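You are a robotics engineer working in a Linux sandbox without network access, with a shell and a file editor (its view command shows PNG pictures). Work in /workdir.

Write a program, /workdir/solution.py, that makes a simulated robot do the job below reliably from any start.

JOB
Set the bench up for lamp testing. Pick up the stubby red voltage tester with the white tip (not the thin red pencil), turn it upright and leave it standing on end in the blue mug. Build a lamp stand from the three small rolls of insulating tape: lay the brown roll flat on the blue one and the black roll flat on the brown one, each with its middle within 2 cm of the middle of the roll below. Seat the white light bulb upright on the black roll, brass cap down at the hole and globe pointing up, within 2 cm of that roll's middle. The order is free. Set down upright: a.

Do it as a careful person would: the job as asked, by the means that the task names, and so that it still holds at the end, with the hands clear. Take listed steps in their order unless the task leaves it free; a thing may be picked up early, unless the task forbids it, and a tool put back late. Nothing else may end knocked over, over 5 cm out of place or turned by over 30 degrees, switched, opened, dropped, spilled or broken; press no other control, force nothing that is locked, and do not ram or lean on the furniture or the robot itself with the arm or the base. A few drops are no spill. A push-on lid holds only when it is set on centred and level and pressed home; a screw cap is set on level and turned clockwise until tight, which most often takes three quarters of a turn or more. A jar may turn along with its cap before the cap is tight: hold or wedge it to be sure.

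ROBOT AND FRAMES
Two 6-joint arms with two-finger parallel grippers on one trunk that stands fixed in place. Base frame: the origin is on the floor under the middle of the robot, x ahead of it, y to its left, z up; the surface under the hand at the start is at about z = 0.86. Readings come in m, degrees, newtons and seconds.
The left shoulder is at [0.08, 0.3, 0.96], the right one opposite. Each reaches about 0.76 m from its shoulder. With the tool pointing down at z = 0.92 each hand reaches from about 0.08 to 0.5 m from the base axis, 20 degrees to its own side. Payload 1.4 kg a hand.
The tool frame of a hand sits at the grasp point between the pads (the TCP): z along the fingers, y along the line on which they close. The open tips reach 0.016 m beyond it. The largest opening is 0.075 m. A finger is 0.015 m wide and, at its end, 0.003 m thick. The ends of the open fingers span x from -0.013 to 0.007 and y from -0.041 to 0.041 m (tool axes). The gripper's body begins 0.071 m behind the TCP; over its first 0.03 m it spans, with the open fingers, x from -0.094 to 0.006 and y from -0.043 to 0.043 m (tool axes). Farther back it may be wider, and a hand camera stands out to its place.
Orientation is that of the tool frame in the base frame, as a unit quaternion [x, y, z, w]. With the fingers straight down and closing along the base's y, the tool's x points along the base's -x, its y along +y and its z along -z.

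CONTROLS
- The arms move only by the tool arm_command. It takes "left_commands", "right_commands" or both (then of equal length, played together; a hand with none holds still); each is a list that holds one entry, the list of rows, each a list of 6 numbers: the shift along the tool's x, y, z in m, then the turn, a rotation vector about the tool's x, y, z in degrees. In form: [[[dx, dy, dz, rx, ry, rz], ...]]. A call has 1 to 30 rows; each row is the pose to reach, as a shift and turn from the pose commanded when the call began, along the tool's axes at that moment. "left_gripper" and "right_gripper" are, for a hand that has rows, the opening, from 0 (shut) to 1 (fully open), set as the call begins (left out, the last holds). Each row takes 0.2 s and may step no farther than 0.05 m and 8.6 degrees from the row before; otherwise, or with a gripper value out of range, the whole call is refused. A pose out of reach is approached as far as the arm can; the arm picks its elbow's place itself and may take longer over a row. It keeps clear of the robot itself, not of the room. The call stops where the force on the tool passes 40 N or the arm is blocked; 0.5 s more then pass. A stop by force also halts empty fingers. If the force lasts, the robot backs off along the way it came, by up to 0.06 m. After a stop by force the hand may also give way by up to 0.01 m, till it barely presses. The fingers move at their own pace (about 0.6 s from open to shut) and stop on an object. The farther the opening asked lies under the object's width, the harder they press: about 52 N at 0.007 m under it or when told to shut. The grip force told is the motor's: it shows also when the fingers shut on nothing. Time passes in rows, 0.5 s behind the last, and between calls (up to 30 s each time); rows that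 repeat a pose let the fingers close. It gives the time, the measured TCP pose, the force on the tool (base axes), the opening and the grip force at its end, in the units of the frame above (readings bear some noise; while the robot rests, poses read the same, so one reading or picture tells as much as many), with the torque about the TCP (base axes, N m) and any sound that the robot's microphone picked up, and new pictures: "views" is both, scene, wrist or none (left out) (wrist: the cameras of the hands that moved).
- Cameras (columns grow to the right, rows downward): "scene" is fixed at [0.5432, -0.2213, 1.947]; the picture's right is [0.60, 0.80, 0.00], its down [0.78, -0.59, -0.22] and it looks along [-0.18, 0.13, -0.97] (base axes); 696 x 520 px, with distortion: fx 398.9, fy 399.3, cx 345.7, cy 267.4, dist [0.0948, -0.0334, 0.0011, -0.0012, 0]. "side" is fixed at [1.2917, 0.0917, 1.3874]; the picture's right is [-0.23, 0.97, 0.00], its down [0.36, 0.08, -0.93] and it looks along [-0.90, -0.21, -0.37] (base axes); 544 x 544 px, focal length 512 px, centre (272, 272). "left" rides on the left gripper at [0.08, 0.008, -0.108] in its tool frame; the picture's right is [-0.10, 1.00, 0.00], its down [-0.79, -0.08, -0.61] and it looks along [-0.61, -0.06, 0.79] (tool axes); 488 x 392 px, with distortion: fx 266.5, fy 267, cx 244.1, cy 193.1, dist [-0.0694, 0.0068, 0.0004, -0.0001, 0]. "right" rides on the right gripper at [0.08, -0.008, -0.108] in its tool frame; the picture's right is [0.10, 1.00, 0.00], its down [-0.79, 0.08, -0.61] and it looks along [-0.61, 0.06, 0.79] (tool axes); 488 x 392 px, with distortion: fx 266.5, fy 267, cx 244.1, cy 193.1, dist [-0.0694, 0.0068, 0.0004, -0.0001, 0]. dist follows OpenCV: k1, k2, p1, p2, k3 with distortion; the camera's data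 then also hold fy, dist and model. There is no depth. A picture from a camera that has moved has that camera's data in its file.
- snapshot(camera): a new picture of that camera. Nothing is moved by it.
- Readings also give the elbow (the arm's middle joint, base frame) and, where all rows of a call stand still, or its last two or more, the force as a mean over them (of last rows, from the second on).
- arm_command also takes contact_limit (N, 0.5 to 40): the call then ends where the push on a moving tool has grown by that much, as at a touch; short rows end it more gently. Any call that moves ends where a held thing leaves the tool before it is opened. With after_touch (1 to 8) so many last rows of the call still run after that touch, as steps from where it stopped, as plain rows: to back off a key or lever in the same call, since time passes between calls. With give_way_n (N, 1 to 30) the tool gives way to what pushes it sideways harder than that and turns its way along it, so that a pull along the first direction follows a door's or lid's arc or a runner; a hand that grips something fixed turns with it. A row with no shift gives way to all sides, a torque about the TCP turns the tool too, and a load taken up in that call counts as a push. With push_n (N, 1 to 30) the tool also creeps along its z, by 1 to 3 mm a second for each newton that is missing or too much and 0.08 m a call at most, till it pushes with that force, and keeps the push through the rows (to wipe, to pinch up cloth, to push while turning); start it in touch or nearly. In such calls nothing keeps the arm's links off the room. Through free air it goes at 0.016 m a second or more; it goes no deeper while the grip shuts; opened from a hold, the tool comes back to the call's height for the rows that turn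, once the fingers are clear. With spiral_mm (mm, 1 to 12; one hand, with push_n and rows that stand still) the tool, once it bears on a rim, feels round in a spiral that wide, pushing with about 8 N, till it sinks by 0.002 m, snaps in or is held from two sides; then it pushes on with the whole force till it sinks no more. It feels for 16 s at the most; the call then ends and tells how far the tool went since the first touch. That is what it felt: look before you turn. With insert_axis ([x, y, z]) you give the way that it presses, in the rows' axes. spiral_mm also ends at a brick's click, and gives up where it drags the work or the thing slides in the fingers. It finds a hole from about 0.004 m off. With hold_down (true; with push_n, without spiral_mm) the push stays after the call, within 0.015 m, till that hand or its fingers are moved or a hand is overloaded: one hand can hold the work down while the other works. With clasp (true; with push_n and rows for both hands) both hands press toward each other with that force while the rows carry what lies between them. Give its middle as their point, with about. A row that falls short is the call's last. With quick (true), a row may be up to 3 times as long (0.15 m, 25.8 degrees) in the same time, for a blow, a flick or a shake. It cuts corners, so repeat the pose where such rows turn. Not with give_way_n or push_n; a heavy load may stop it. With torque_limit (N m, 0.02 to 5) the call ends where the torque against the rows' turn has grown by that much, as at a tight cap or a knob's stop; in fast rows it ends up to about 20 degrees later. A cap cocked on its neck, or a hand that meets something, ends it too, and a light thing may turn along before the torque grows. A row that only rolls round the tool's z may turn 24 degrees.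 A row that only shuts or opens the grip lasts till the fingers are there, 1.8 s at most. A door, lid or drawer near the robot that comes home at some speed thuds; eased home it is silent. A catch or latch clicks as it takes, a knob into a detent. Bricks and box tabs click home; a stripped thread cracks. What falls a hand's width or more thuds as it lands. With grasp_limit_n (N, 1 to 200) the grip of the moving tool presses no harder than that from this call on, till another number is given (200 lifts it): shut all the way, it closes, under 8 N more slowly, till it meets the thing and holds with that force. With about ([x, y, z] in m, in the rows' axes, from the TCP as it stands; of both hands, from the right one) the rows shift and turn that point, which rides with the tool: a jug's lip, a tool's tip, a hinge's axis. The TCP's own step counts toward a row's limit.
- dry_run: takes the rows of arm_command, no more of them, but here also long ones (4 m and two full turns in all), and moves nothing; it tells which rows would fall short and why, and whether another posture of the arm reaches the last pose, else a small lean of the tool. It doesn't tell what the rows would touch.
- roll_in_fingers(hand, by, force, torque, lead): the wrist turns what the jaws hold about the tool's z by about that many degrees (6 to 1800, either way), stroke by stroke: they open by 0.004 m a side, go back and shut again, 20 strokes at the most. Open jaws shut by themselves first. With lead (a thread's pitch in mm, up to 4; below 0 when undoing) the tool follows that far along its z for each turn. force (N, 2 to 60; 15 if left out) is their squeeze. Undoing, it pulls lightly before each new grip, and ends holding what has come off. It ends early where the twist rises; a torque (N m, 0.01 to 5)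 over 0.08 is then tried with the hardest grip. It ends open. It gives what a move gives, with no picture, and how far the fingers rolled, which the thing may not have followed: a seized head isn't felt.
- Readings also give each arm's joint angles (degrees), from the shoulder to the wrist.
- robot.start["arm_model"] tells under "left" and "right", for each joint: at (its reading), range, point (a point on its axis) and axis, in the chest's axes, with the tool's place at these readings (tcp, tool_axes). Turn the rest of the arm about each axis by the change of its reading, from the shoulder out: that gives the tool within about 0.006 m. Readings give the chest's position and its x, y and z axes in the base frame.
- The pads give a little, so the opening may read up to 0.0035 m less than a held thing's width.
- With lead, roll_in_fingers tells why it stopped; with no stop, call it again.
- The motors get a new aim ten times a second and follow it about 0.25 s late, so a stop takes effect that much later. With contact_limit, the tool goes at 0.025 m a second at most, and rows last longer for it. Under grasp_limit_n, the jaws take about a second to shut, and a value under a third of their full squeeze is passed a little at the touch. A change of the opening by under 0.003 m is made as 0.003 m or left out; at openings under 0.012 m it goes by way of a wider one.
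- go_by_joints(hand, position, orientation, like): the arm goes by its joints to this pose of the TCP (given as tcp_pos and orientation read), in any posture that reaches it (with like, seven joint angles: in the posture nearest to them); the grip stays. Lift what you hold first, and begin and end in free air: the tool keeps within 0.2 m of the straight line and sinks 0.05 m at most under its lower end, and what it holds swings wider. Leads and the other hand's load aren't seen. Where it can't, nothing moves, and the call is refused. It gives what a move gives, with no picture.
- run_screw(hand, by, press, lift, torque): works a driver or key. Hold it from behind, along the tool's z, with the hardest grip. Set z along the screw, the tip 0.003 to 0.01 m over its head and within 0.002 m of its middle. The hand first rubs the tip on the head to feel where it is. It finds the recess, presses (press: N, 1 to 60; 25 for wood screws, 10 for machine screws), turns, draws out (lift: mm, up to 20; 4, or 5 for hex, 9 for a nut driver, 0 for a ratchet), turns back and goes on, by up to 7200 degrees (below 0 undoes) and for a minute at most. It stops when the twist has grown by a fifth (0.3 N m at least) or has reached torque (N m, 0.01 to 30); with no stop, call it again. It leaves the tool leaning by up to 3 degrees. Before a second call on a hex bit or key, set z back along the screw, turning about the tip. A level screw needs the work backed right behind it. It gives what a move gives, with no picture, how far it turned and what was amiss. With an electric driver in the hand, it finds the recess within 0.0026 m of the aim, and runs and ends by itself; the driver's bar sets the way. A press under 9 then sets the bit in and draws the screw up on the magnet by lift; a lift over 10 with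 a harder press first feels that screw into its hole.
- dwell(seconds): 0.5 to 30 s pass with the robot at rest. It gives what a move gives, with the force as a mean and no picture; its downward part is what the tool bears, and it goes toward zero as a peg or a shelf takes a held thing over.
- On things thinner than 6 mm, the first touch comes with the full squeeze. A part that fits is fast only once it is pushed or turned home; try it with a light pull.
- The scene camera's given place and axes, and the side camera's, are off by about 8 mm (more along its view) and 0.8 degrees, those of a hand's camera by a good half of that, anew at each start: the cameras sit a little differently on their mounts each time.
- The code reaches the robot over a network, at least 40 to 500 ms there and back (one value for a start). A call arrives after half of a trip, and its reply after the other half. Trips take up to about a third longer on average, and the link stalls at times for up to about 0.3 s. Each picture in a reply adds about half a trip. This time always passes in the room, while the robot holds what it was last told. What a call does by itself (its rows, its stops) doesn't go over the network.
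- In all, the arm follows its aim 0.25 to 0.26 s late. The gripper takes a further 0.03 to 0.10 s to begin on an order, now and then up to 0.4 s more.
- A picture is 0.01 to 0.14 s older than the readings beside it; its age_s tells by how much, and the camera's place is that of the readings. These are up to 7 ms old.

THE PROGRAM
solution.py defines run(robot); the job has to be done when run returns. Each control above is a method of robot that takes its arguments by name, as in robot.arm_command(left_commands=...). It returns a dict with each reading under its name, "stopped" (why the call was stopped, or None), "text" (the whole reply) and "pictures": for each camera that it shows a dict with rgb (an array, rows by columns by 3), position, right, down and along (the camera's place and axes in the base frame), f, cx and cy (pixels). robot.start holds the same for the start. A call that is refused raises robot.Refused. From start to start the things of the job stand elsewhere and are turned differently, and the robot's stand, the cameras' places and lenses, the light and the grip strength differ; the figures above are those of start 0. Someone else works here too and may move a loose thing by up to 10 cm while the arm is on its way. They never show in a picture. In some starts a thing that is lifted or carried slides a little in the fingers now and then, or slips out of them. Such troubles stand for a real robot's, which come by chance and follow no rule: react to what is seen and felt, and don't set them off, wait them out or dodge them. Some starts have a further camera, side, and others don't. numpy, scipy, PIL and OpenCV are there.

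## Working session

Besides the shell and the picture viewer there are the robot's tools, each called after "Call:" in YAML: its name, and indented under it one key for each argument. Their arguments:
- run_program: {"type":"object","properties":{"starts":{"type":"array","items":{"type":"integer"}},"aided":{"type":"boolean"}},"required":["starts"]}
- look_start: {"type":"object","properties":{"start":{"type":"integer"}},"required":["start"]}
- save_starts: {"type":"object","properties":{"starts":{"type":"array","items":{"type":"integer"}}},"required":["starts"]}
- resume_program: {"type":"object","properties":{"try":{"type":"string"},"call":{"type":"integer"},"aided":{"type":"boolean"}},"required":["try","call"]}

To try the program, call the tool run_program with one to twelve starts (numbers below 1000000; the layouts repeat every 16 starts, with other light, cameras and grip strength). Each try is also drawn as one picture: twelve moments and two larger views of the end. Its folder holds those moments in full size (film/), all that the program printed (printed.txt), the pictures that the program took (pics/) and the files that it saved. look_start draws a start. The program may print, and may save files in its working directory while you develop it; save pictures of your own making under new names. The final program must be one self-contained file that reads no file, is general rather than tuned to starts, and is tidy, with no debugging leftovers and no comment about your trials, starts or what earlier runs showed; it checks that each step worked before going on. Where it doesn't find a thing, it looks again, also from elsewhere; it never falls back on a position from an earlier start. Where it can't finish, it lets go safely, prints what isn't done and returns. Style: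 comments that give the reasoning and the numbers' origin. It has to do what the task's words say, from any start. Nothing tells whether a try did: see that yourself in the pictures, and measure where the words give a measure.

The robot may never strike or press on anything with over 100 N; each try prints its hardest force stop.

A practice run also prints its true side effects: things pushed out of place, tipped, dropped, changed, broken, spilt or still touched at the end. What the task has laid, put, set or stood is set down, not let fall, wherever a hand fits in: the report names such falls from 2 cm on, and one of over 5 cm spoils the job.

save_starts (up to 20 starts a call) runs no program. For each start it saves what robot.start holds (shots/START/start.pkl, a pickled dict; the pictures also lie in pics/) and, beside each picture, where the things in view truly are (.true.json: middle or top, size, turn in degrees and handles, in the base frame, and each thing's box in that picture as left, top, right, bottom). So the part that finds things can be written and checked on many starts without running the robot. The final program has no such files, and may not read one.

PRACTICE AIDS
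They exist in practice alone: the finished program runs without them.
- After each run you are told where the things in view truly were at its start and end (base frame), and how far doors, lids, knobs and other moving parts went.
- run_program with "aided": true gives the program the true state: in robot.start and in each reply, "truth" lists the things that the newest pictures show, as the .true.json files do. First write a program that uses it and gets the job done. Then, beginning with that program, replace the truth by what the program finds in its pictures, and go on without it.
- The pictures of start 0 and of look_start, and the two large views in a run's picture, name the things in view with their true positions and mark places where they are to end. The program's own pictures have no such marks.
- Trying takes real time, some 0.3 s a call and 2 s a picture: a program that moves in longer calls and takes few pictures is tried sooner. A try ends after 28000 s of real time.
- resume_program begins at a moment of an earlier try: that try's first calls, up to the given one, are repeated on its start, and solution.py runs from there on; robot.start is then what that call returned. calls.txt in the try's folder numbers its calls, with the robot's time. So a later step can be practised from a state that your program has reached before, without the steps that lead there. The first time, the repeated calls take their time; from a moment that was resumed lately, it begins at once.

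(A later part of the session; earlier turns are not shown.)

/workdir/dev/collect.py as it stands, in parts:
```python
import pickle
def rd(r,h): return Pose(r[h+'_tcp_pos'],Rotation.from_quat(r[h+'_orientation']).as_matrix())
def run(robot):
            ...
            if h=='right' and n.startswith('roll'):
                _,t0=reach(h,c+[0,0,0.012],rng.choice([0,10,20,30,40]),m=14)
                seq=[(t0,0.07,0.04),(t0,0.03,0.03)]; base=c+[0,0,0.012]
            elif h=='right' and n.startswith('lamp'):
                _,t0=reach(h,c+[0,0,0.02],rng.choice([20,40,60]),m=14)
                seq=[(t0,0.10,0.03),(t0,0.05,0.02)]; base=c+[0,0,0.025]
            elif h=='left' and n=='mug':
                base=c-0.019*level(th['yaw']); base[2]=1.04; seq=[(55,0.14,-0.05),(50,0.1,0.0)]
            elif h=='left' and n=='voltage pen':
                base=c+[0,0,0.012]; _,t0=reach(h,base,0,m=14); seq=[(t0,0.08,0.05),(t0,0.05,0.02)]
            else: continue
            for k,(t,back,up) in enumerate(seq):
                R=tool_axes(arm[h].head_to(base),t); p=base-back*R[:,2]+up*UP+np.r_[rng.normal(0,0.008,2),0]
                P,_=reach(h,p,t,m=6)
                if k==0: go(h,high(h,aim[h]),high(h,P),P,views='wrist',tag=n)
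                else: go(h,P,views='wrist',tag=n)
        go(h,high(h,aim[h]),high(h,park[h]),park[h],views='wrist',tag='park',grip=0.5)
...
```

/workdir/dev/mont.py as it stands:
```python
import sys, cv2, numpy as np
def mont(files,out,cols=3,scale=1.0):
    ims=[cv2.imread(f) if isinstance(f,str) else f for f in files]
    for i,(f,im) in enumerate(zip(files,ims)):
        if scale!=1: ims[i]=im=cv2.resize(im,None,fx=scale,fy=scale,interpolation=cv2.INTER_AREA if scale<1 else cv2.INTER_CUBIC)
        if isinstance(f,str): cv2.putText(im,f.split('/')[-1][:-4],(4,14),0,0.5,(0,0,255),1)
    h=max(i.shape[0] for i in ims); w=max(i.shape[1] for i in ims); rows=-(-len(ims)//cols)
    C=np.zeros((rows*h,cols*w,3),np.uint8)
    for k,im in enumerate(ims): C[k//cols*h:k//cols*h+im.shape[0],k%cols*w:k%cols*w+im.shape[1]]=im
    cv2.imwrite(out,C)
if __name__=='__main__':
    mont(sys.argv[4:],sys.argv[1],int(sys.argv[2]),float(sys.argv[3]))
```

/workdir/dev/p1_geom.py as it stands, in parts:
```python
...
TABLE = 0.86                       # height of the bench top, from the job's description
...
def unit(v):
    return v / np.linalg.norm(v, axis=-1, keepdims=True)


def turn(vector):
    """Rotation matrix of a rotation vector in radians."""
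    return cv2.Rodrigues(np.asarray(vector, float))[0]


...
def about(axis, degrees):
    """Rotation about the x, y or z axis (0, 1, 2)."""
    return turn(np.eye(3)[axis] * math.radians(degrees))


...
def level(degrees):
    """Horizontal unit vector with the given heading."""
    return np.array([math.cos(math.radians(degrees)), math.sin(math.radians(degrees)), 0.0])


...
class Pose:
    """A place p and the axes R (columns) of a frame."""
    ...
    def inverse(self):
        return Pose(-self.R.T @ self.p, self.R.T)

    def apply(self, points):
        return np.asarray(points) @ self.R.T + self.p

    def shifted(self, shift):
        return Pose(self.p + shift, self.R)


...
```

```bash
cd /workdir; cat > dev/p2_see.py <<'EOF'


# ----------------------------------------------------------------------------- the things

def drum(*rings):
    """Corners of a convex body of revolution about z, from its (radius, height) rings."""
    a = np.linspace(0, 2 * np.pi, 36, endpoint=False)
    return np.vstack([np.c_[r * np.cos(a), r * np.sin(a), np.full(a.size, z)] for r, z in rings])


def beam(*cuts):
    """Corners of a convex body along z with bevelled edges, from its (half x, half y, z) cuts."""
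    return np.array([[sx * x * fx, sy * y * fy, z] for x, y, z in cuts for sx in (-1, 1) for sy in (-1, 1)
                     for fx, fy in ((1.0, 0.72), (0.75, 1.0))])


class Shape:
    """What a thing looks like. Its frame has z along its axis and the origin in its foot.
    parts: convex bodies with their colours; marks: points inside the outline with their
    colours; core: a bright circle; lying: its axis when it lies on the bench, as
    (height of the origin, degrees above level); balls: (x, y, z, radius) that enclose it."""

    def __init__(self, colour, height, parts, marks, balls, core=None, lying=None):
        self.colour, self.height, self.parts, self.marks = colour, height, parts, marks
        self.balls, self.core, self.lying = np.array(balls, float), core, lying


ROLL_R, ROLL_H, CORE_R = 0.034, 0.019, 0.0181
MUG_R, MUG_H, MUG_FLOOR, HANDLE_REACH = 0.039, 0.095, 0.008, 0.077
BULB_R, BULB_H, BULB_WAIST = 0.029, 0.093, 0.066
TESTER_L, TESTER_BODY, TESTER_W, TESTER_H = 0.150, 0.121, 0.024, 0.020


def roll_shape(colour):
    ring = drum((0.0245, ROLL_H / 2))[::3]
    return Shape(colour, ROLL_H, [(drum((ROLL_R, 0.0005), (ROLL_R, ROLL_H - 0.0005)), colour)],
                 [(drum((0.026, ROLL_H))[::2], colour), (drum((0.008, ROLL_H))[::4], "hole")],
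                 np.c_[ring, np.full(len(ring), ROLL_H / 2)], core=drum((CORE_R, ROLL_H)), lying=(ROLL_R, 0.0))


def along_axis(*heights):
    return np.array([[0.0, 0.0, z] for z in heights])


SHAPES = {
    "blue roll": roll_shape("blue"),
    "brown roll": roll_shape("brown"),
    "black roll": roll_shape("black"),
    "mug": Shape("glazed", MUG_H, [(drum((MUG_R, 0.001), (MUG_R, MUG_H)), "glazed")],
                 [(drum((0.018, MUG_H))[::3], "grey")], [[0, 0, 0.05, 0.05]]),
    "bulb": Shape("white", BULB_H,
                  [(drum((0.0205, 0.0), (0.0135, 0.016)), "brass"),
                   (drum((0.0125, 0.016), (0.0160, 0.031)), "white"),
                   (drum((0.0160, 0.031), (0.0265, 0.053), (BULB_R, BULB_WAIST), (0.019, 0.087),
                         (0.0, BULB_H)), "white")],
                  [(np.vstack([drum((0.012, 0.06))[::6], drum((0.008, 0.08))[::6]]), "white")],
                  [[0, 0, BULB_WAIST - 0.002, BULB_R], [0, 0, 0.035, 0.018], [0.009, 0, 0.011, 0.011],
                   [-0.009, 0, 0.011, 0.011], [0, 0.009, 0.011, 0.011], [0, -0.009, 0.011, 0.011]],
                  lying=(0.0203, 7.5)),
    "tester": Shape("red", TESTER_L,
                    [(beam((0.008, 0.010, 0.0), (0.010, 0.012, 0.003), (0.010, 0.012, TESTER_BODY)), "red"),
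                     (beam((0.008, 0.0095, TESTER_BODY), (0.002, 0.003, TESTER_L)), "white")],
                    [(along_axis(0.008, 0.015, 0.06, 0.068, 0.076, 0.115), "red"),
                     (along_axis(0.131, 0.136, 0.141), "white")],
                    [[0, 0, z, 0.013] for z in np.linspace(0.013, 0.137, 7)], lying=(TESTER_H / 2, 0.0)),
}


def standing(x, y, z=TABLE):
    return Pose([x, y, z])


def lying(shape, x, y, head):
    """A thing on its side with its middle over (x, y), its axis toward `head`, its x upward."""
    height, rise = shape.lying
    R = about(2, head + 180) @ about(1, rise - 90)
    foot = np.array([x, y, 0.0]) - R[:, 2] * shape.height / 2
    return Pose([foot[0], foot[1], TABLE + height], R)


def middle(shape, pose):
    return pose.apply([0.0, 0.0, shape.height / 2])


def finger_parts(width):
    """The two fingers in the tool frame, each as a tip and a root, as the hand's camera shows
    them: wedges with a flat pad side that widen toward the gripper's body."""
    joint = [[-0.0265, 0, -0.01], [0.005, 0, -0.01], [0.005, 0.0072, -0.01]]
    tip = [[0.0045, 0, 0.016], [-0.0065, 0, 0.016], [-0.009, 0, 0.014], [0.0045, 0.0022, 0.016]] + joint
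    root = [[-0.066, 0, -0.066], [0.006, 0, -0.066], [0.006, 0.031, -0.066]] + joint
    return [(np.array(part) + [0, width / 2, 0]) * [1, side, 1] for part in (tip, root) for side in (-1, 1)]


GRIPPER_BODY = np.array([[x, y, z] for x in (-0.094, 0.008) for y in (-0.07, 0.07) for z in (-0.1, -0.062)])


# ----------------------------------------------------------------------------- pictures

def ramp(x, zero, one):
    return np.clip((x - zero) / (one - zero), 0.0, 1.0)


def sample(image, uv):
    """Bilinear samples at pixel positions uv (rows, columns, 2)."""
    return cv2.remap(image, uv.astype(np.float32), None, cv2.INTER_LINEAR, borderMode=cv2.BORDER_REPLICATE)


class Picture:
    """One camera picture, with the camera's pose and maps of how well each pixel fits a colour."""

    def __init__(self, data, pose=None, wood=None):
        self.data = data
        self.pose = pose or Pose(data["position"], np.array([data["right"], data["down"], data["along"]]).T)
        self.f = np.array([data["f"], data.get("fy", data["f"])])
        self.centre = np.array([data["cx"], data["cy"]])
        self.dist = np.array(data.get("dist", np.zeros(5)), float)
        self.rgb = cv2.GaussianBlur(np.asarray(data["rgb"], np.float32), (0, 0), 0.6)
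        self.clear = np.ones(self.rgb.shape[:2], np.float32)      # 0 where something blocks the view
        self.wood = self.bench_colour(wood)
        self.colours = self.colour_maps()

    def project(self, points):
        c = (np.asarray(points) - self.pose.p) @ self.pose.R
        x, y = (c[..., i] / np.maximum(c[..., 2], 0.01) for i in (0, 1))
        k1, k2, p1, p2, k3 = self.dist
        r2 = np.minimum(x * x + y * y, 1.8)       # the polynomial holds only inside the picture
        radial = 1 + r2 * (k1 + r2 * (k2 + r2 * k3))
        return self.centre + self.f * np.stack([x * radial + 2 * p1 * x * y + p2 * (r2 + 2 * x * x),
                                                y * radial + p1 * (r2 + 2 * y * y) + 2 * p2 * x * y], -1)

    def depth(self, point):
        return (point - self.pose.p) @ self.pose.R[:, 2]

    def pixels_per_metre(self, point):
        return self.f[0] / max(self.depth(point), 0.03)

    def look_up(self, image, uv):
        """Nearest pixels; 0 outside the picture."""
        x, y = np.rint(uv[..., 0]).astype(int), np.rint(uv[..., 1]).astype(int)
        height, width = image.shape
        inside = (x >= 1) & (x < width - 1) & (y >= 1) & (y < height - 1)
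        return image[np.where(inside, y, 0), np.where(inside, x, 0)] * inside

    def block(self, corners):
        hull = cv2.convexHull(np.rint(np.clip(self.project(corners), -2000, 2000)).astype(np.int32))
        cv2.fillConvexPoly(self.clear, hull, 0.0)
        cv2.polylines(self.clear, [hull], True, 0.0, 5)

    def bench_colour(self, fallback):
        """The bench's wood is the reference that takes out each camera's brightness and cast."""
        x, y = np.meshgrid(np.arange(0.46, 0.8, 0.005), np.arange(-0.5, 0.5, 0.005))
        points = np.c_[x.ravel(), y.ravel(), np.full(x.size, TABLE)]
        uv = self.project(points[self.depth(points) > 0.05])
        uv = np.rint(uv[self.look_up(self.clear, uv) > 0]).astype(int)
        rgb = self.rgb[uv[:, 1], uv[:, 0]]
        r, g, b = rgb.T + 1
        rgb = rgb[(r > 0.95 * g) & (r < 1.5 * g) & (b < 0.85 * g) & (b > 0.45 * g) & (g > 70) & (r < 245)]
        if len(rgb) > 200:
            return np.median(rgb, axis=0)
        return fallback if fallback is not None else np.array([180.0, 152.0, 105.0])

    def colour_maps(self):
        """Log ratios against the wood, which shading leaves alone. `warm` is about 0.25 on the
        brown roll and 0.9 on the tester; `cool` is 0.55 on anything grey, 1.9 on the blue things
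        and -0.9 on brass; `light` is below -0.6 on the dark rolls."""
        r, g, b = np.moveaxis(np.log((self.rgb + 0.04 * self.wood) / (1.04 * self.wood)), -1, 0)
        warm, cool, light = r - g, b - r, (r + g + b) / 3
        blue, red = ramp(cool, 0.85, 1.2), ramp(warm, 0.42, 0.62)
        grey = ramp(cool, 0.16, 0.34) * (1 - blue)
        brown = ramp(warm, 0.04, 0.14) * ramp(light, -0.1, -0.35) * (1 - red)
        maps = {"blue": blue, "red": red, "brown": brown, "grey": grey, "glazed": ramp(cool, 0.16, 0.34),
                "white": grey * ramp(light, -0.35, -0.1), "black": grey * ramp(light, -0.25, -0.55),
                "brass": ramp(b - g, -0.15, -0.4), "hole": ramp(light, -0.3, -0.6) * ramp(cool, 0.45, 0.2),
                "finger": ramp(light, -0.2, -0.55)}
        maps["wood"] = (1 - maps["glazed"]) * (1 - ramp(warm, 0.08, 0.2)) * ramp(light, -0.9, -0.6)
        return {name: m.astype(np.float32) for name, m in maps.items()}


def outline(picture, parts, pose, spacing):
    """Points on the outline of a union of convex parts: per part, its colour, their places
    in space, their pixels and their outward normals in the picture."""
    hulls = []
    for corners, _ in parts:
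        points = pose.apply(corners)
        uv = picture.project(points)
        order = cv2.convexHull(uv.astype(np.float32), returnPoints=False).ravel()
        side = np.roll(uv[order], -1, 0) - uv[order]
        length = np.linalg.norm(side, axis=1) + 1e-9
        hulls.append((points[order], uv[order], np.c_[side[:, 1], -side[:, 0]] / length[:, None], length))
    found = []
    for i, (corners, _, normals, length) in enumerate(hulls):
        ends = np.cumsum(length)
        count = int(np.clip(ends[-1] / spacing, 10, 150))
        at = (np.arange(count) + 0.5) * ends[-1] / count
        k = np.searchsorted(ends, at)
        share = (1 - (ends[k] - at) / length[k])[:, None]
        points = corners[k] * (1 - share) + corners[(k + 1) % len(corners)] * share
        uv, keep = picture.project(points), np.ones(count, bool)
        for j, (_, other_uv, other_normals, _) in enumerate(hulls):
            if j != i:
                beyond = ((uv + normals[k])[:, None] - other_uv) * other_normals
                keep &= beyond.sum(-1).max(1) > 0
        if keep.any():
            found.append((parts[i][1], points[keep], uv[keep], normals[k][keep]))
    return found


def match(picture, shape, pose, shifts):
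    """How well the shape, moved by each pixel shift, covers its colours: 1 is perfect. The
    colour has to be there just inside the outline and on the marks, and not just outside."""
    scale = picture.pixels_per_metre(middle(shape, pose))
    gap = max(1.5, 0.0035 * scale)
    edge_sum, edge_seen, edge_count = 0.0, 0.0, 0
    for colour, _, uv, normals in outline(picture, shape.parts, pose, 0.005 * scale):
        inner, outer = ((uv + side * gap * normals)[None] + shifts[:, None] for side in (-1, 1))
        seen = picture.look_up(picture.clear, inner) * picture.look_up(picture.clear, outer)
        step = picture.look_up(picture.colours[colour], inner) - 0.7 * picture.look_up(picture.colours[colour], outer)
        edge_sum, edge_seen, edge_count = edge_sum + (seen * step).sum(1), edge_seen + seen.sum(1), edge_count + len(uv)
    score = edge_sum / (edge_seen + 0.15 * (edge_count - edge_seen) + 1e-6) * ramp(edge_seen / max(edge_count, 1), 0.1, 0.3)
    for points, colour in shape.marks:
        uv = picture.project(pose.apply(points))[None] + shifts[:, None]
        seen = picture.look_up(picture.clear, uv)
        share = ((seen * picture.look_up(picture.colours[colour], uv)).sum(1) + 0.3) / (seen.sum(1) + 0.4)
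        score = score * (0.45 + 0.55 * share)
    return score


def peak(profiles, weights):
    """Sub-sample place and height of the best weighted local maximum in each row."""
    left, mid, right = profiles[:, :-2], profiles[:, 1:-1], profiles[:, 2:]
    value = mid * weights[:, 1:-1] * (mid >= left) * (mid >= right)
    k = value.argmax(1)
    a, b, c = (m[np.arange(len(k)), k] for m in (left, mid, right))
    return k + 1 + np.clip(0.5 * (a - c) / np.minimum(a - 2 * b + c, -1e-6), -0.5, 0.5), value.max(1)


def find_edges(picture, shape, pose, reach):
    """Searches `reach` pixels across the outline and the core's circle for the true edges.
    Returns the model's points, normals, the edges' pixels and a weight for each."""
    steps = np.arange(-reach - 2.0, reach + 2.1, 0.5)
    near = np.exp(-0.5 * (steps / (reach + 0.5)) ** 2)
    rows = []
    lines = outline(picture, shape.parts, pose, 2.5)
    if shape.core is not None:
        points = pose.apply(shape.core)
        uv = picture.project(points)
        tangent = np.roll(uv, -1, 0) - np.roll(uv, 1, 0)
        facing = unit(picture.pose.p - pose.apply(shape.core.mean(0))) @ pose.R[:, 2]
        if facing > 0.2:
            lines.append((None, points, uv, unit(np.c_[tangent[:, 1], -tangent[:, 0]] + 1e-9)))
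    for colour, points, uv, normals in lines:
        across = uv[:, None] + steps[None, :, None] * normals[:, None]
        rgb = np.log(sample(picture.rgb, across) + 0.5 * picture.wood)
        if colour is None:
            red = rgb[..., 0]
            strength = red - np.maximum(np.roll(red, 4, 1), np.roll(red, -4, 1))
            likely = np.ones_like(strength)
            strength = red - 0.5 * (np.roll(red, 3, 1) + np.roll(red, -3, 1))
            likely = ramp(red - np.maximum(np.roll(red, 4, 1), np.roll(red, -4, 1)), -0.02, 0.04)
        else:
            strength = np.linalg.norm(np.roll(rgb, 1, 1) - np.roll(rgb, -1, 1), axis=-1)
            inside = sample(picture.colours[colour], across)
            before, after = np.roll(inside, 4, 1), np.roll(inside, -4, 1)
            likely = before * (1.1 - after)
        likely[:, :4] = likely[:, -4:] = 0
        at, value = peak(strength, likely * near)
        edge = uv + (steps[0] + 0.5 * at)[:, None] * normals
        seen = picture.look_up(picture.clear, edge + 2 * normals) * picture.look_up(picture.clear, edge - 2 * normals)
        rows.append((points, normals, edge, seen * ramp(value, 0.01, 0.06)))
    return [np.concatenate(column) for column in zip(*rows)]


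def refine(picture, shape, pose, slack):
    """Fits the pose to the picture's edges by robust least squares. `slack` gives how far it
    may stray: metres along the base's x, y, z and degrees about the shape's own x, y, z."""
    slack = np.r_[slack[:3], np.radians(slack[3:])]
    first, total = pose, np.zeros(6)
    reach = max(2.5, 0.007 * picture.pixels_per_metre(middle(shape, pose)))
    for share in (1.0, 0.7, 0.45, 0.3, 0.2, 0.1):
        width = max(2.0, reach * share)
        points, normals, edges, weight = find_edges(picture, shape, pose, math.ceil(width))
        pivot, uv = middle(shape, pose), picture.project(points)
        slope = np.stack([((picture.project(points + 1e-5 * e) - uv) * normals).sum(1) / 1e-5 for e in np.eye(3)], 1)
        jacobian = np.c_[slope, np.cross(points - pivot, slope) @ first.R]
        miss, step = ((edges - uv) * normals).sum(1), np.zeros(6)
        for cut in (1.5, 0.8, 0.5, 0.4):
            # Neighbouring edge points err alike, so all of them count as about 25 of 0.5 px.
            w = weight * np.clip(1 - ((miss - jacobian @ step) / max(1.2, cut * width)) ** 2, 0, 1) ** 2
            w = w * min(1.0, 25 / max(weight.sum(), 1)) / 0.5 ** 2
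            step = np.linalg.solve(jacobian.T @ (w[:, None] * jacobian) + np.diag(slack ** -2.0),
                                   jacobian.T @ (w * miss) - total / slack ** 2)
        total += step
        rotation = turn(first.R @ step[3:])
        pose = Pose(pivot + step[:3] + rotation @ (pose.p - pivot), rotation @ pose.R)
    return pose


def search(picture, shape, guesses, span, slack):
    """Slides each guessed pose `span` metres either way across the picture, then fits the most
    promising few. Returns the best (pose, score), or (None, 0)."""
    present = cv2.integral(picture.colours[shape.colour] * picture.clear)
    height, width = picture.clear.shape
    grid = np.arange(-span, span + 1e-6, 0.003)
    shifts = np.stack(np.meshgrid(grid, grid), -1).reshape(-1, 2)
    ranked = []
    for pose in guesses:
        centre = middle(shape, pose)
        if picture.depth(centre) < 0.06:
            continue
        scale, uv = picture.pixels_per_metre(centre), picture.project(centre)
        (x0, y0), (x1, y1) = (np.clip(uv + s * (span + 0.02) * scale, 0, [width, height]).astype(int) for s in (-1, 1))
        if present[y1, x1] - present[y0, x1] - present[y1, x0] + present[y0, x0] < (0.015 * scale) ** 2:
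            continue
        scores = match(picture, shape, pose, shifts * scale)
        best = scores.argmax()
        ranked.append((scores[best], pose.shifted(picture.pose.R[:, :2] @ shifts[best])))
    ranked.sort(key=lambda entry: -entry[0])
    result = (None, 0.0)
    for score, pose in ranked[:3]:
        if score > 0.15:
            pose = refine(picture, shape, pose, slack)
            score = match(picture, shape, pose, np.zeros((1, 2)))[0]
            if score > result[1]:
                result = (pose, score)
    return result


# ----------------------------------------------------------------------------- the hands' cameras

def nominal_mount(name):
    """The camera in its hand's tool frame, as described; the left is the right's mirror image."""
    side = 1.0 if name == "right" else -1.0
    along = unit(np.array([-0.6088, 0.0594 * side, 0.7911]))
    right = np.array([0.0975 * side, 0.9952, 0.0])
    right = unit(right - along * (right @ along))
    return Pose([0.08, -0.008 * side, -0.108], np.array([right, np.cross(along, right), along]).T)


def measure_mount(name, pictures, width):
    """The camera sits several millimetres off its described place, more than a roll leaves
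    between the open fingers. Its true place follows from where it sees the fingertips.
    The pixelwise maximum of several pictures gives the dark fingers a bright background."""
    mount = nominal_mount(name)
    rgb = np.max([p["rgb"] for p in pictures], axis=0)
    picture = Picture({**pictures[0], "rgb": rgb}, mount)
    picture.wood = np.percentile(rgb[120:200, 140:350].reshape(-1, 3), 60, axis=0)
    picture.colours = picture.colour_maps()
    parts = finger_parts(width)
    tips = Shape("finger", 0.0, [(part, "finger") for part in parts[:2]], [], [])
    picture.clear[int(picture.project([-0.02, 0.0, 0.0])[1]):] = 0
    guesses = [Pose(d * mount.R[:, 2]) for d in np.arange(-0.02, 0.021, 0.005)]
    pose, score = search(picture, tips, guesses, 0.015, [0.02, 0.02, 0.02, 0.01, 0.01, 0.3])
    return (pose.inverse() @ mount, score) if pose else (mount, 0.0)
EOF
cat > dev/lib.py <<'EOF'
import glob,pickle,json,sys,os,time
_src=''.join(open(f).read() for f in sorted(glob.glob('/workdir/dev/p[0-9]_*.py')))
exec(compile(_src,'joined','exec'))
from mont import mont
np.set_printoptions(precision=1,suppress=True,linewidth=170)
def draw(im,picture,shape,pose,k=1,col=(0,255,0)):
    for c,P,uv,n in outline(picture,shape.parts,pose,4):
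        for q in uv: cv2.circle(im,(int(round((q[0]+.5)*k-.5)),int(round((q[1]+.5)*k-.5))),0 if k<2 else 1,col,-1)
    if shape.core is not None:
        for q in picture.project(pose.apply(shape.core)): cv2.circle(im,(int(round((q[0]+.5)*k-.5)),int(round((q[1]+.5)*k-.5))),0 if k<2 else 1,(0,0,255),-1)
def crop(picture,shape,pose,size=200,label='',ext=0.065):
    c=picture.project(middle(shape,pose)); h=max(ext,shape.height*0.6)*picture.pixels_per_metre(middle(shape,pose)); k=size/2/h
    M=np.array([[k,0,size/2-k*c[0]],[0,k,size/2-k*c[1]]])
    im=cv2.warpAffine(np.ascontiguousarray(picture.data['rgb'][:,:,::-1]),M,(size,size),flags=cv2.INTER_CUBIC)
    pts=[uv for _,_,uv,_ in outline(picture,shape.parts,pose,6/k)]
    if shape.core is not None: pts.append(picture.project(pose.apply(shape.core)))
    for q in np.vstack(pts)@M[:,:2].T+M[:,2]:
        if 0<=q[0]<size-1 and 0<=q[1]<size-1: im[int(round(q[1])),int(round(q[0]))]=(0,255,0)
    cv2.putText(im,label,(2,12),0,0.42,(0,0,255),1)
    return im
def rd(r,h): return Pose(r[h+'_tcp_pos'],Rotation.from_quat(r[h+'_orientation']).as_matrix())
def truths(T):
    out={}; rolls=['brown roll','blue roll','black roll']
    for t in T:
        n=t['name']
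        if n.startswith('roll') and rolls: out[rolls.pop(0)]=t
        elif n=='voltage pen': out['tester']=t
        elif n=='mug': out['mug']=t
        elif n.startswith('lamp'): out['bulb']=t
    return out
def true_pose(n,t):
    c=np.array(t['centre'])
    if n=='tester': return lying(SHAPES[n],c[0],c[1],t['yaw'])
    if n=='mug': c=c-0.019*level(t['yaw'])
    return standing(c[0],c[1],t['foot_top_z'][0])
EOF
cat > dev/t_mount.py <<'EOF'
from lib import *
ims=[];D=[]
for s in (0,2,3,7,9,12,13,14):
    st,L=pickle.load(open(f'/workdir/runs/003_start{s}/log.pkl','rb'))
    for h in ('left','right'):
        pics=[st['pictures'][h]]+[r['pictures'][h] for tag,hh,p,R,r in L if hh==h and r[h+'_gripper_width']>0.07]
        res=[measure_mount(h,sub,0.075) for sub in (pics[:2],pics[2:5],pics)]
        print(s,h,*[((m.p-nominal_mount(h).p)*1000,round(float(sc),2)) for m,sc in res]); D.append((res[2][0].p-nominal_mount(h).p)*1000)
        m=res[0][0]; rgb=np.max([p['rgb'] for p in pics[:2]],0); P=Picture({**pics[0],'rgb':rgb},m)
        im=cv2.resize(rgb[:,:,::-1],None,fx=2,fy=2,interpolation=cv2.INTER_CUBIC); draw(im,P,Shape('finger',0,[(p,'finger') for p in finger_parts(0.075)],[],[]),Pose([0,0,0]),2)
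        ims.append(im[270:470,290:690])
print(np.mean(D,0),np.std(D,0))
mont(ims,'/workdir/v/a.png',4)
EOF
cd dev; python3 t_mount.py
```

```text
0 left (array([-5.8,  0.4, -0.4]), 0.77) (array([-6. ,  0.3, -0.3]), 0.79) (array([-5.9,  0.4, -0.2]), 0.79)
0 right (array([-6.3,  2.6, -0.5]), 0.76) (array([-6.3,  2.6, -0.6]), 0.78) (array([-6.3,  2.6, -0.5]), 0.79)
2 left (array([ 0.2, -1.6, -3. ]), 0.73) (array([ 0.2, -1.5, -2.4]), 0.76) (array([ 0.2, -1.6, -2.9]), 0.74)
2 right (array([0., 0., 0.]), 0.0) (array([ 5.9, -1.9,  7.3]), 0.72) (array([0., 0., 0.]), 0.0)
3 left (array([ 2.3, -1.4, -0.6]), 0.73) (array([ 2.3, -1.4, -0.5]), 0.73) (array([ 2.3, -1.4, -0.6]), 0.75)
3 right (array([ 2.1,  2. , -0.2]), 0.81) (array([ 2.2,  2. , -0.4]), 0.78) (array([ 2.1,  2. , -0.2]), 0.81)
7 left (array([0., 0., 0.]), 0.0) (array([0., 0., 0.]), 0.0) (array([0., 0., 0.]), 0.0)
7 right (array([0.4, 0.7, 2.4]), 0.77) (array([0.6, 0.7, 2.2]), 0.74) (array([0.5, 0.6, 2.3]), 0.77)
9 left (array([-0.8, -4.1, -4.3]), 0.74) (array([-0.9, -4.3, -3.7]), 0.76) (array([-1. , -4.2, -3.8]), 0.77)
9 right (array([ 5.9, -2.7, -3.5]), 0.72) (array([ 6. , -2.8, -3.6]), 0.8) (array([ 6. , -2.7, -3.6]), 0.77)
12 left (array([-1.2, -3.7,  5.4]), 0.74) (array([-1.3, -3.8,  5.7]), 0.73) (array([-1.2, -3.8,  5.5]), 0.75)
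12 right (array([-2.3,  1. , -2.7]), 0.82) (array([-2.2,  1.1, -2.5]), 0.81) (array([-2.3,  1. , -2.6]), 0.82)
13 left (array([-1. ,  2.6, -0.6]), 0.81) (array([-1. ,  2.6, -0.5]), 0.82) (array([-1. ,  2.5, -0.6]), 0.81)
13 right (array([ 2. ,  0.4, -5. ]), 0.72) (array([ 2. ,  0.5, -5. ]), 0.78) (array([ 2.1,  0.5, -5.2]), 0.78)
14 left (array([-4.1,  0.4,  6.5]), 0.8) (array([0., 0., 0.]), 0.0) (array([-4.2,  0.3,  6.7]), 0.81)
14 right (array([-7.3,  2.4,  2. ]), 0.79) (array([-7.2,  2.4,  1.9]), 0.79) (array([-7.3,  2.4,  2. ]), 0.8)
[-1.  -0.1 -0.2] [3.4 2.1 3.1]
```

View /workdir/v/a.png

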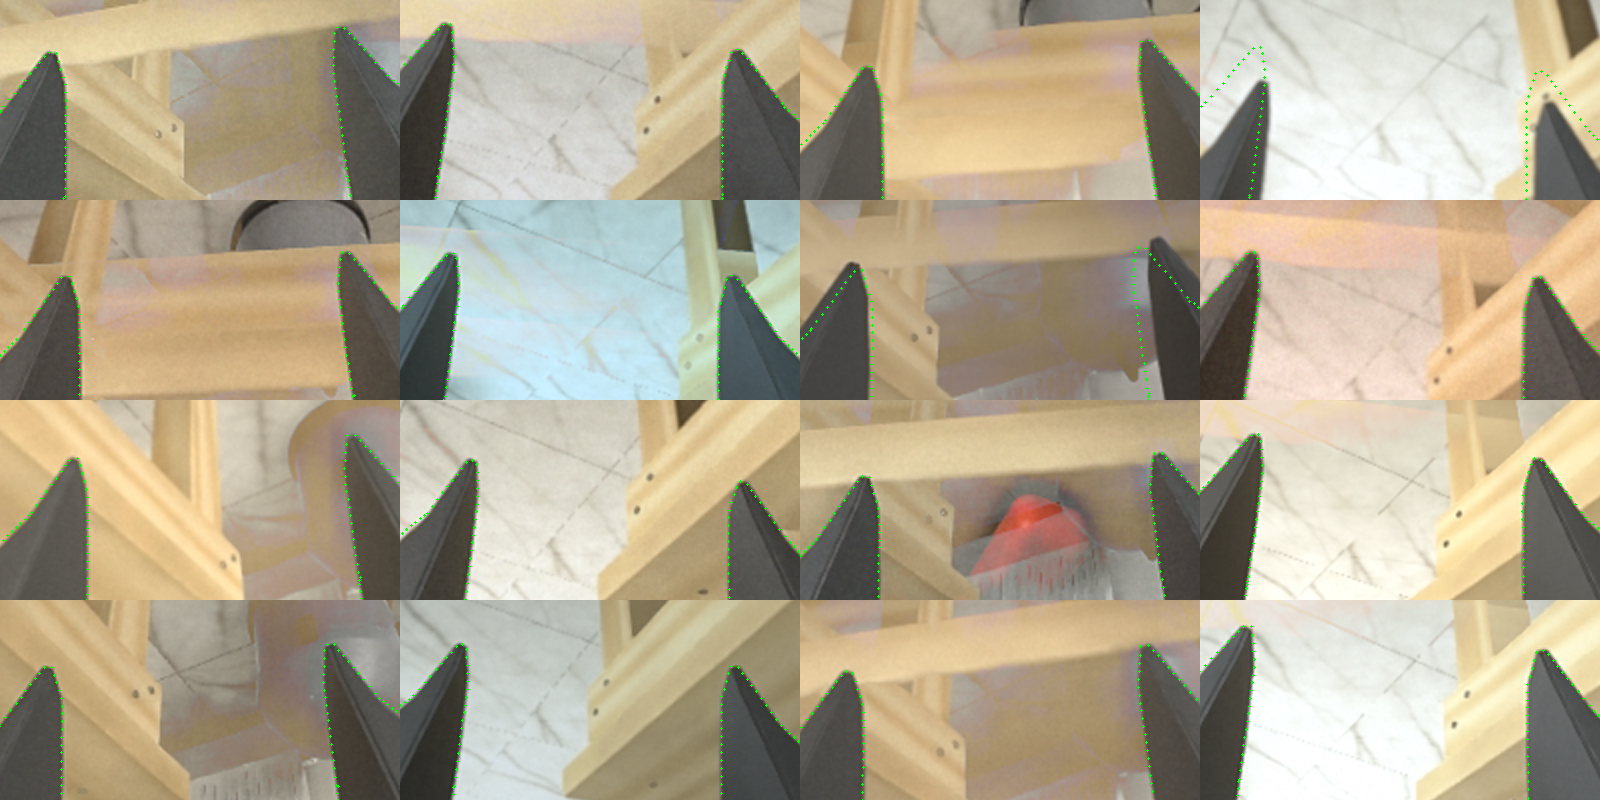

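```bash
cd /workdir/dev; python3 - <<'EOF'
s=open('p2_see.py').read()
s=s.replace("""        scale, uv = picture.pixels_per_metre(centre), picture.project(centre)
        (x0, y0), (x1, y1) = (np.clip(uv + s * (span + 0.02) * scale, 0, [width, height]).astype(int) for s in (-1, 1))
""","""        scale, uv = picture.pixels_per_metre(centre), picture.project(pose.apply(corners))
        (x0, y0), (x1, y1) = np.clip([uv.min(0) - span * scale, uv.max(0) + span * scale], 0, [width, height]).astype(int)
""").replace("""    ranked = []
    for pose in guesses:""","""    corners, ranked = np.vstack([part for part, _ in shape.parts]), []
    for pose in guesses:""")
s=s.replace("""            strength = red - np.maximum(np.roll(red, 4, 1), np.roll(red, -4, 1))
            likely = np.ones_like(strength)
""","")
open('p2_see.py','w').write(s)
EOF
cat > t_scene.py <<'EOF'
from lib import *
ims=[]
def scene_guesses(name):
    sh=SHAPES[name]; G=[]
    for x in np.arange(0.36,0.83,0.04):
        for y in np.arange(-0.54,0.55,0.04):
            if name=='tester': G+=[lying(sh,x,y,a) for a in range(0,360,12)]
            else: G.append(standing(x,y))
    return G
for s in (0,2,3,7,9,12,13,14):
    st,L=pickle.load(open(f'/workdir/runs/003_start{s}/log.pkl','rb'))
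    r=L[1][4]; P=Picture(r['pictures']['scene']); T=truths(st['truth']); out=[]
    for n,sh in SHAPES.items():
        t=time.time()
        pose,sc=search(P,sh,scene_guesses(n),0.021,[.02,.02,.0005,10 if n=='tester' else .1,.1,.1])
        if pose is None: out.append((n,None)); ims.append(np.zeros((200,200,3),np.uint8)); continue
        out.append((n[:5],str((pose.p-true_pose(n,T[n]).p)[:2]*1000),round(float(sc),2),round(time.time()-t,1)))
        ims.append(crop(P,sh,pose,label=f'{s} {n} {sc:.2f}'))
    print(s,*out)
mont(ims,'/workdir/v/a.png',6)
EOF
python3 t_scene.py
```

```text
0 ('blue ', '[ 14.  -16.3]', 0.61, 0.1) ('brown', '[ 15.6 -14.4]', 0.95, 0.1) ('black', '[-67.9  96.2]', 0.26, 0.1) ('mug', '[ 14.5 -20.2]', 0.6, 0.3) ('bulb', '[ 13.3 -12. ]', 0.67, 0.3) ('teste', '[  9.5 -19.7]', 0.4, 1.6)
2 ('blue ', '[ 2.1 11.5]', 0.87, 0.0) ('brown', '[ 2.3 10. ]', 0.94, 0.1) ('black', '[ 0.9 10.6]', 0.32, 0.1) ('mug', '[ 0.4 13.4]', 0.56, 0.2) ('bulb', '[3.6 7.3]', 0.63, 0.3) ('teste', '[ 1.5 14.9]', 0.55, 1.7)
3 ('blue ', '[-2.7 13.3]', 0.83, 0.1) ('brown', '[-4.6 11.1]', 0.97, 0.1) ('black', '[-135.8 -123.9]', 0.23, 0.1) ('mug', '[-0.2  9.9]', 0.58, 0.3) ('bulb', '[-4.3  8.5]', 0.89, 0.3) ('teste', '[ 3.3 20.4]', 0.62, 1.7)
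7 ('blue ', '[-7.5 -5.5]', 0.65, 0.1) ('brown', '[-7.9 -7.1]', 0.84, 0.1) ('black', '[-7.2 -4.8]', 0.44, 0.1) ('mug', '[-5.7 -4. ]', 0.59, 0.2) ('bulb', '[-12.2  -1.6]', 0.87, 0.2) ('teste', '[-6.3 -4.4]', 0.66, 1.6)
9 ('blue ', '[-0.1  2.9]', 0.94, 0.1) ('brown', '[-0.6  3.8]', 0.98, 0.1) ('black', '[0.7 3.3]', 0.46, 0.1) ('mug', '[0.  3.6]', 0.6, 0.2) ('bulb', '[-1.2  3.2]', 0.75, 0.2) ('teste', '[-0.2  2.8]', 0.65, 1.6)
12 ('blue ', '[-13. -11.]', 0.59, 0.0) ('brown', '[-13.2  -9.8]', 0.89, 0.1) ('black', '[ 281.6 -463.4]', 0.55, 0.1) ('mug', '[ -9.5 -11.5]', 0.62, 0.3) ('bulb', '[-14.7 -12. ]', 0.82, 0.2) ('teste', '[ -5.9 -10.5]', 0.55, 1.6)
13 ('blue ', '[ -4.2 -19.3]', 0.81, 0.1) ('brown', '[ -6.5 -18.9]', 0.87, 0.1) ('black', '[ -5.1 -19.7]', 0.35, 0.1) ('mug', '[ -3.4 -19.7]', 0.65, 0.3) ('bulb', '[ -8.1 -19.8]', 0.83, 0.2) ('teste', '[ -6.1 -14.5]', 0.6, 1.7)
14 ('blue ', '[18.9  6. ]', 0.8, 0.1) ('brown', '[17.   5.6]', 0.94, 0.1) ('black', '[18.  8.]', 0.34, 0.1) ('mug', '[13.5  6. ]', 0.65, 0.2) ('bulb', '[18.7  5.4]', 0.84, 0.2) ('teste', '[-203.3 -527.4]', 0.37, 2.5)
```

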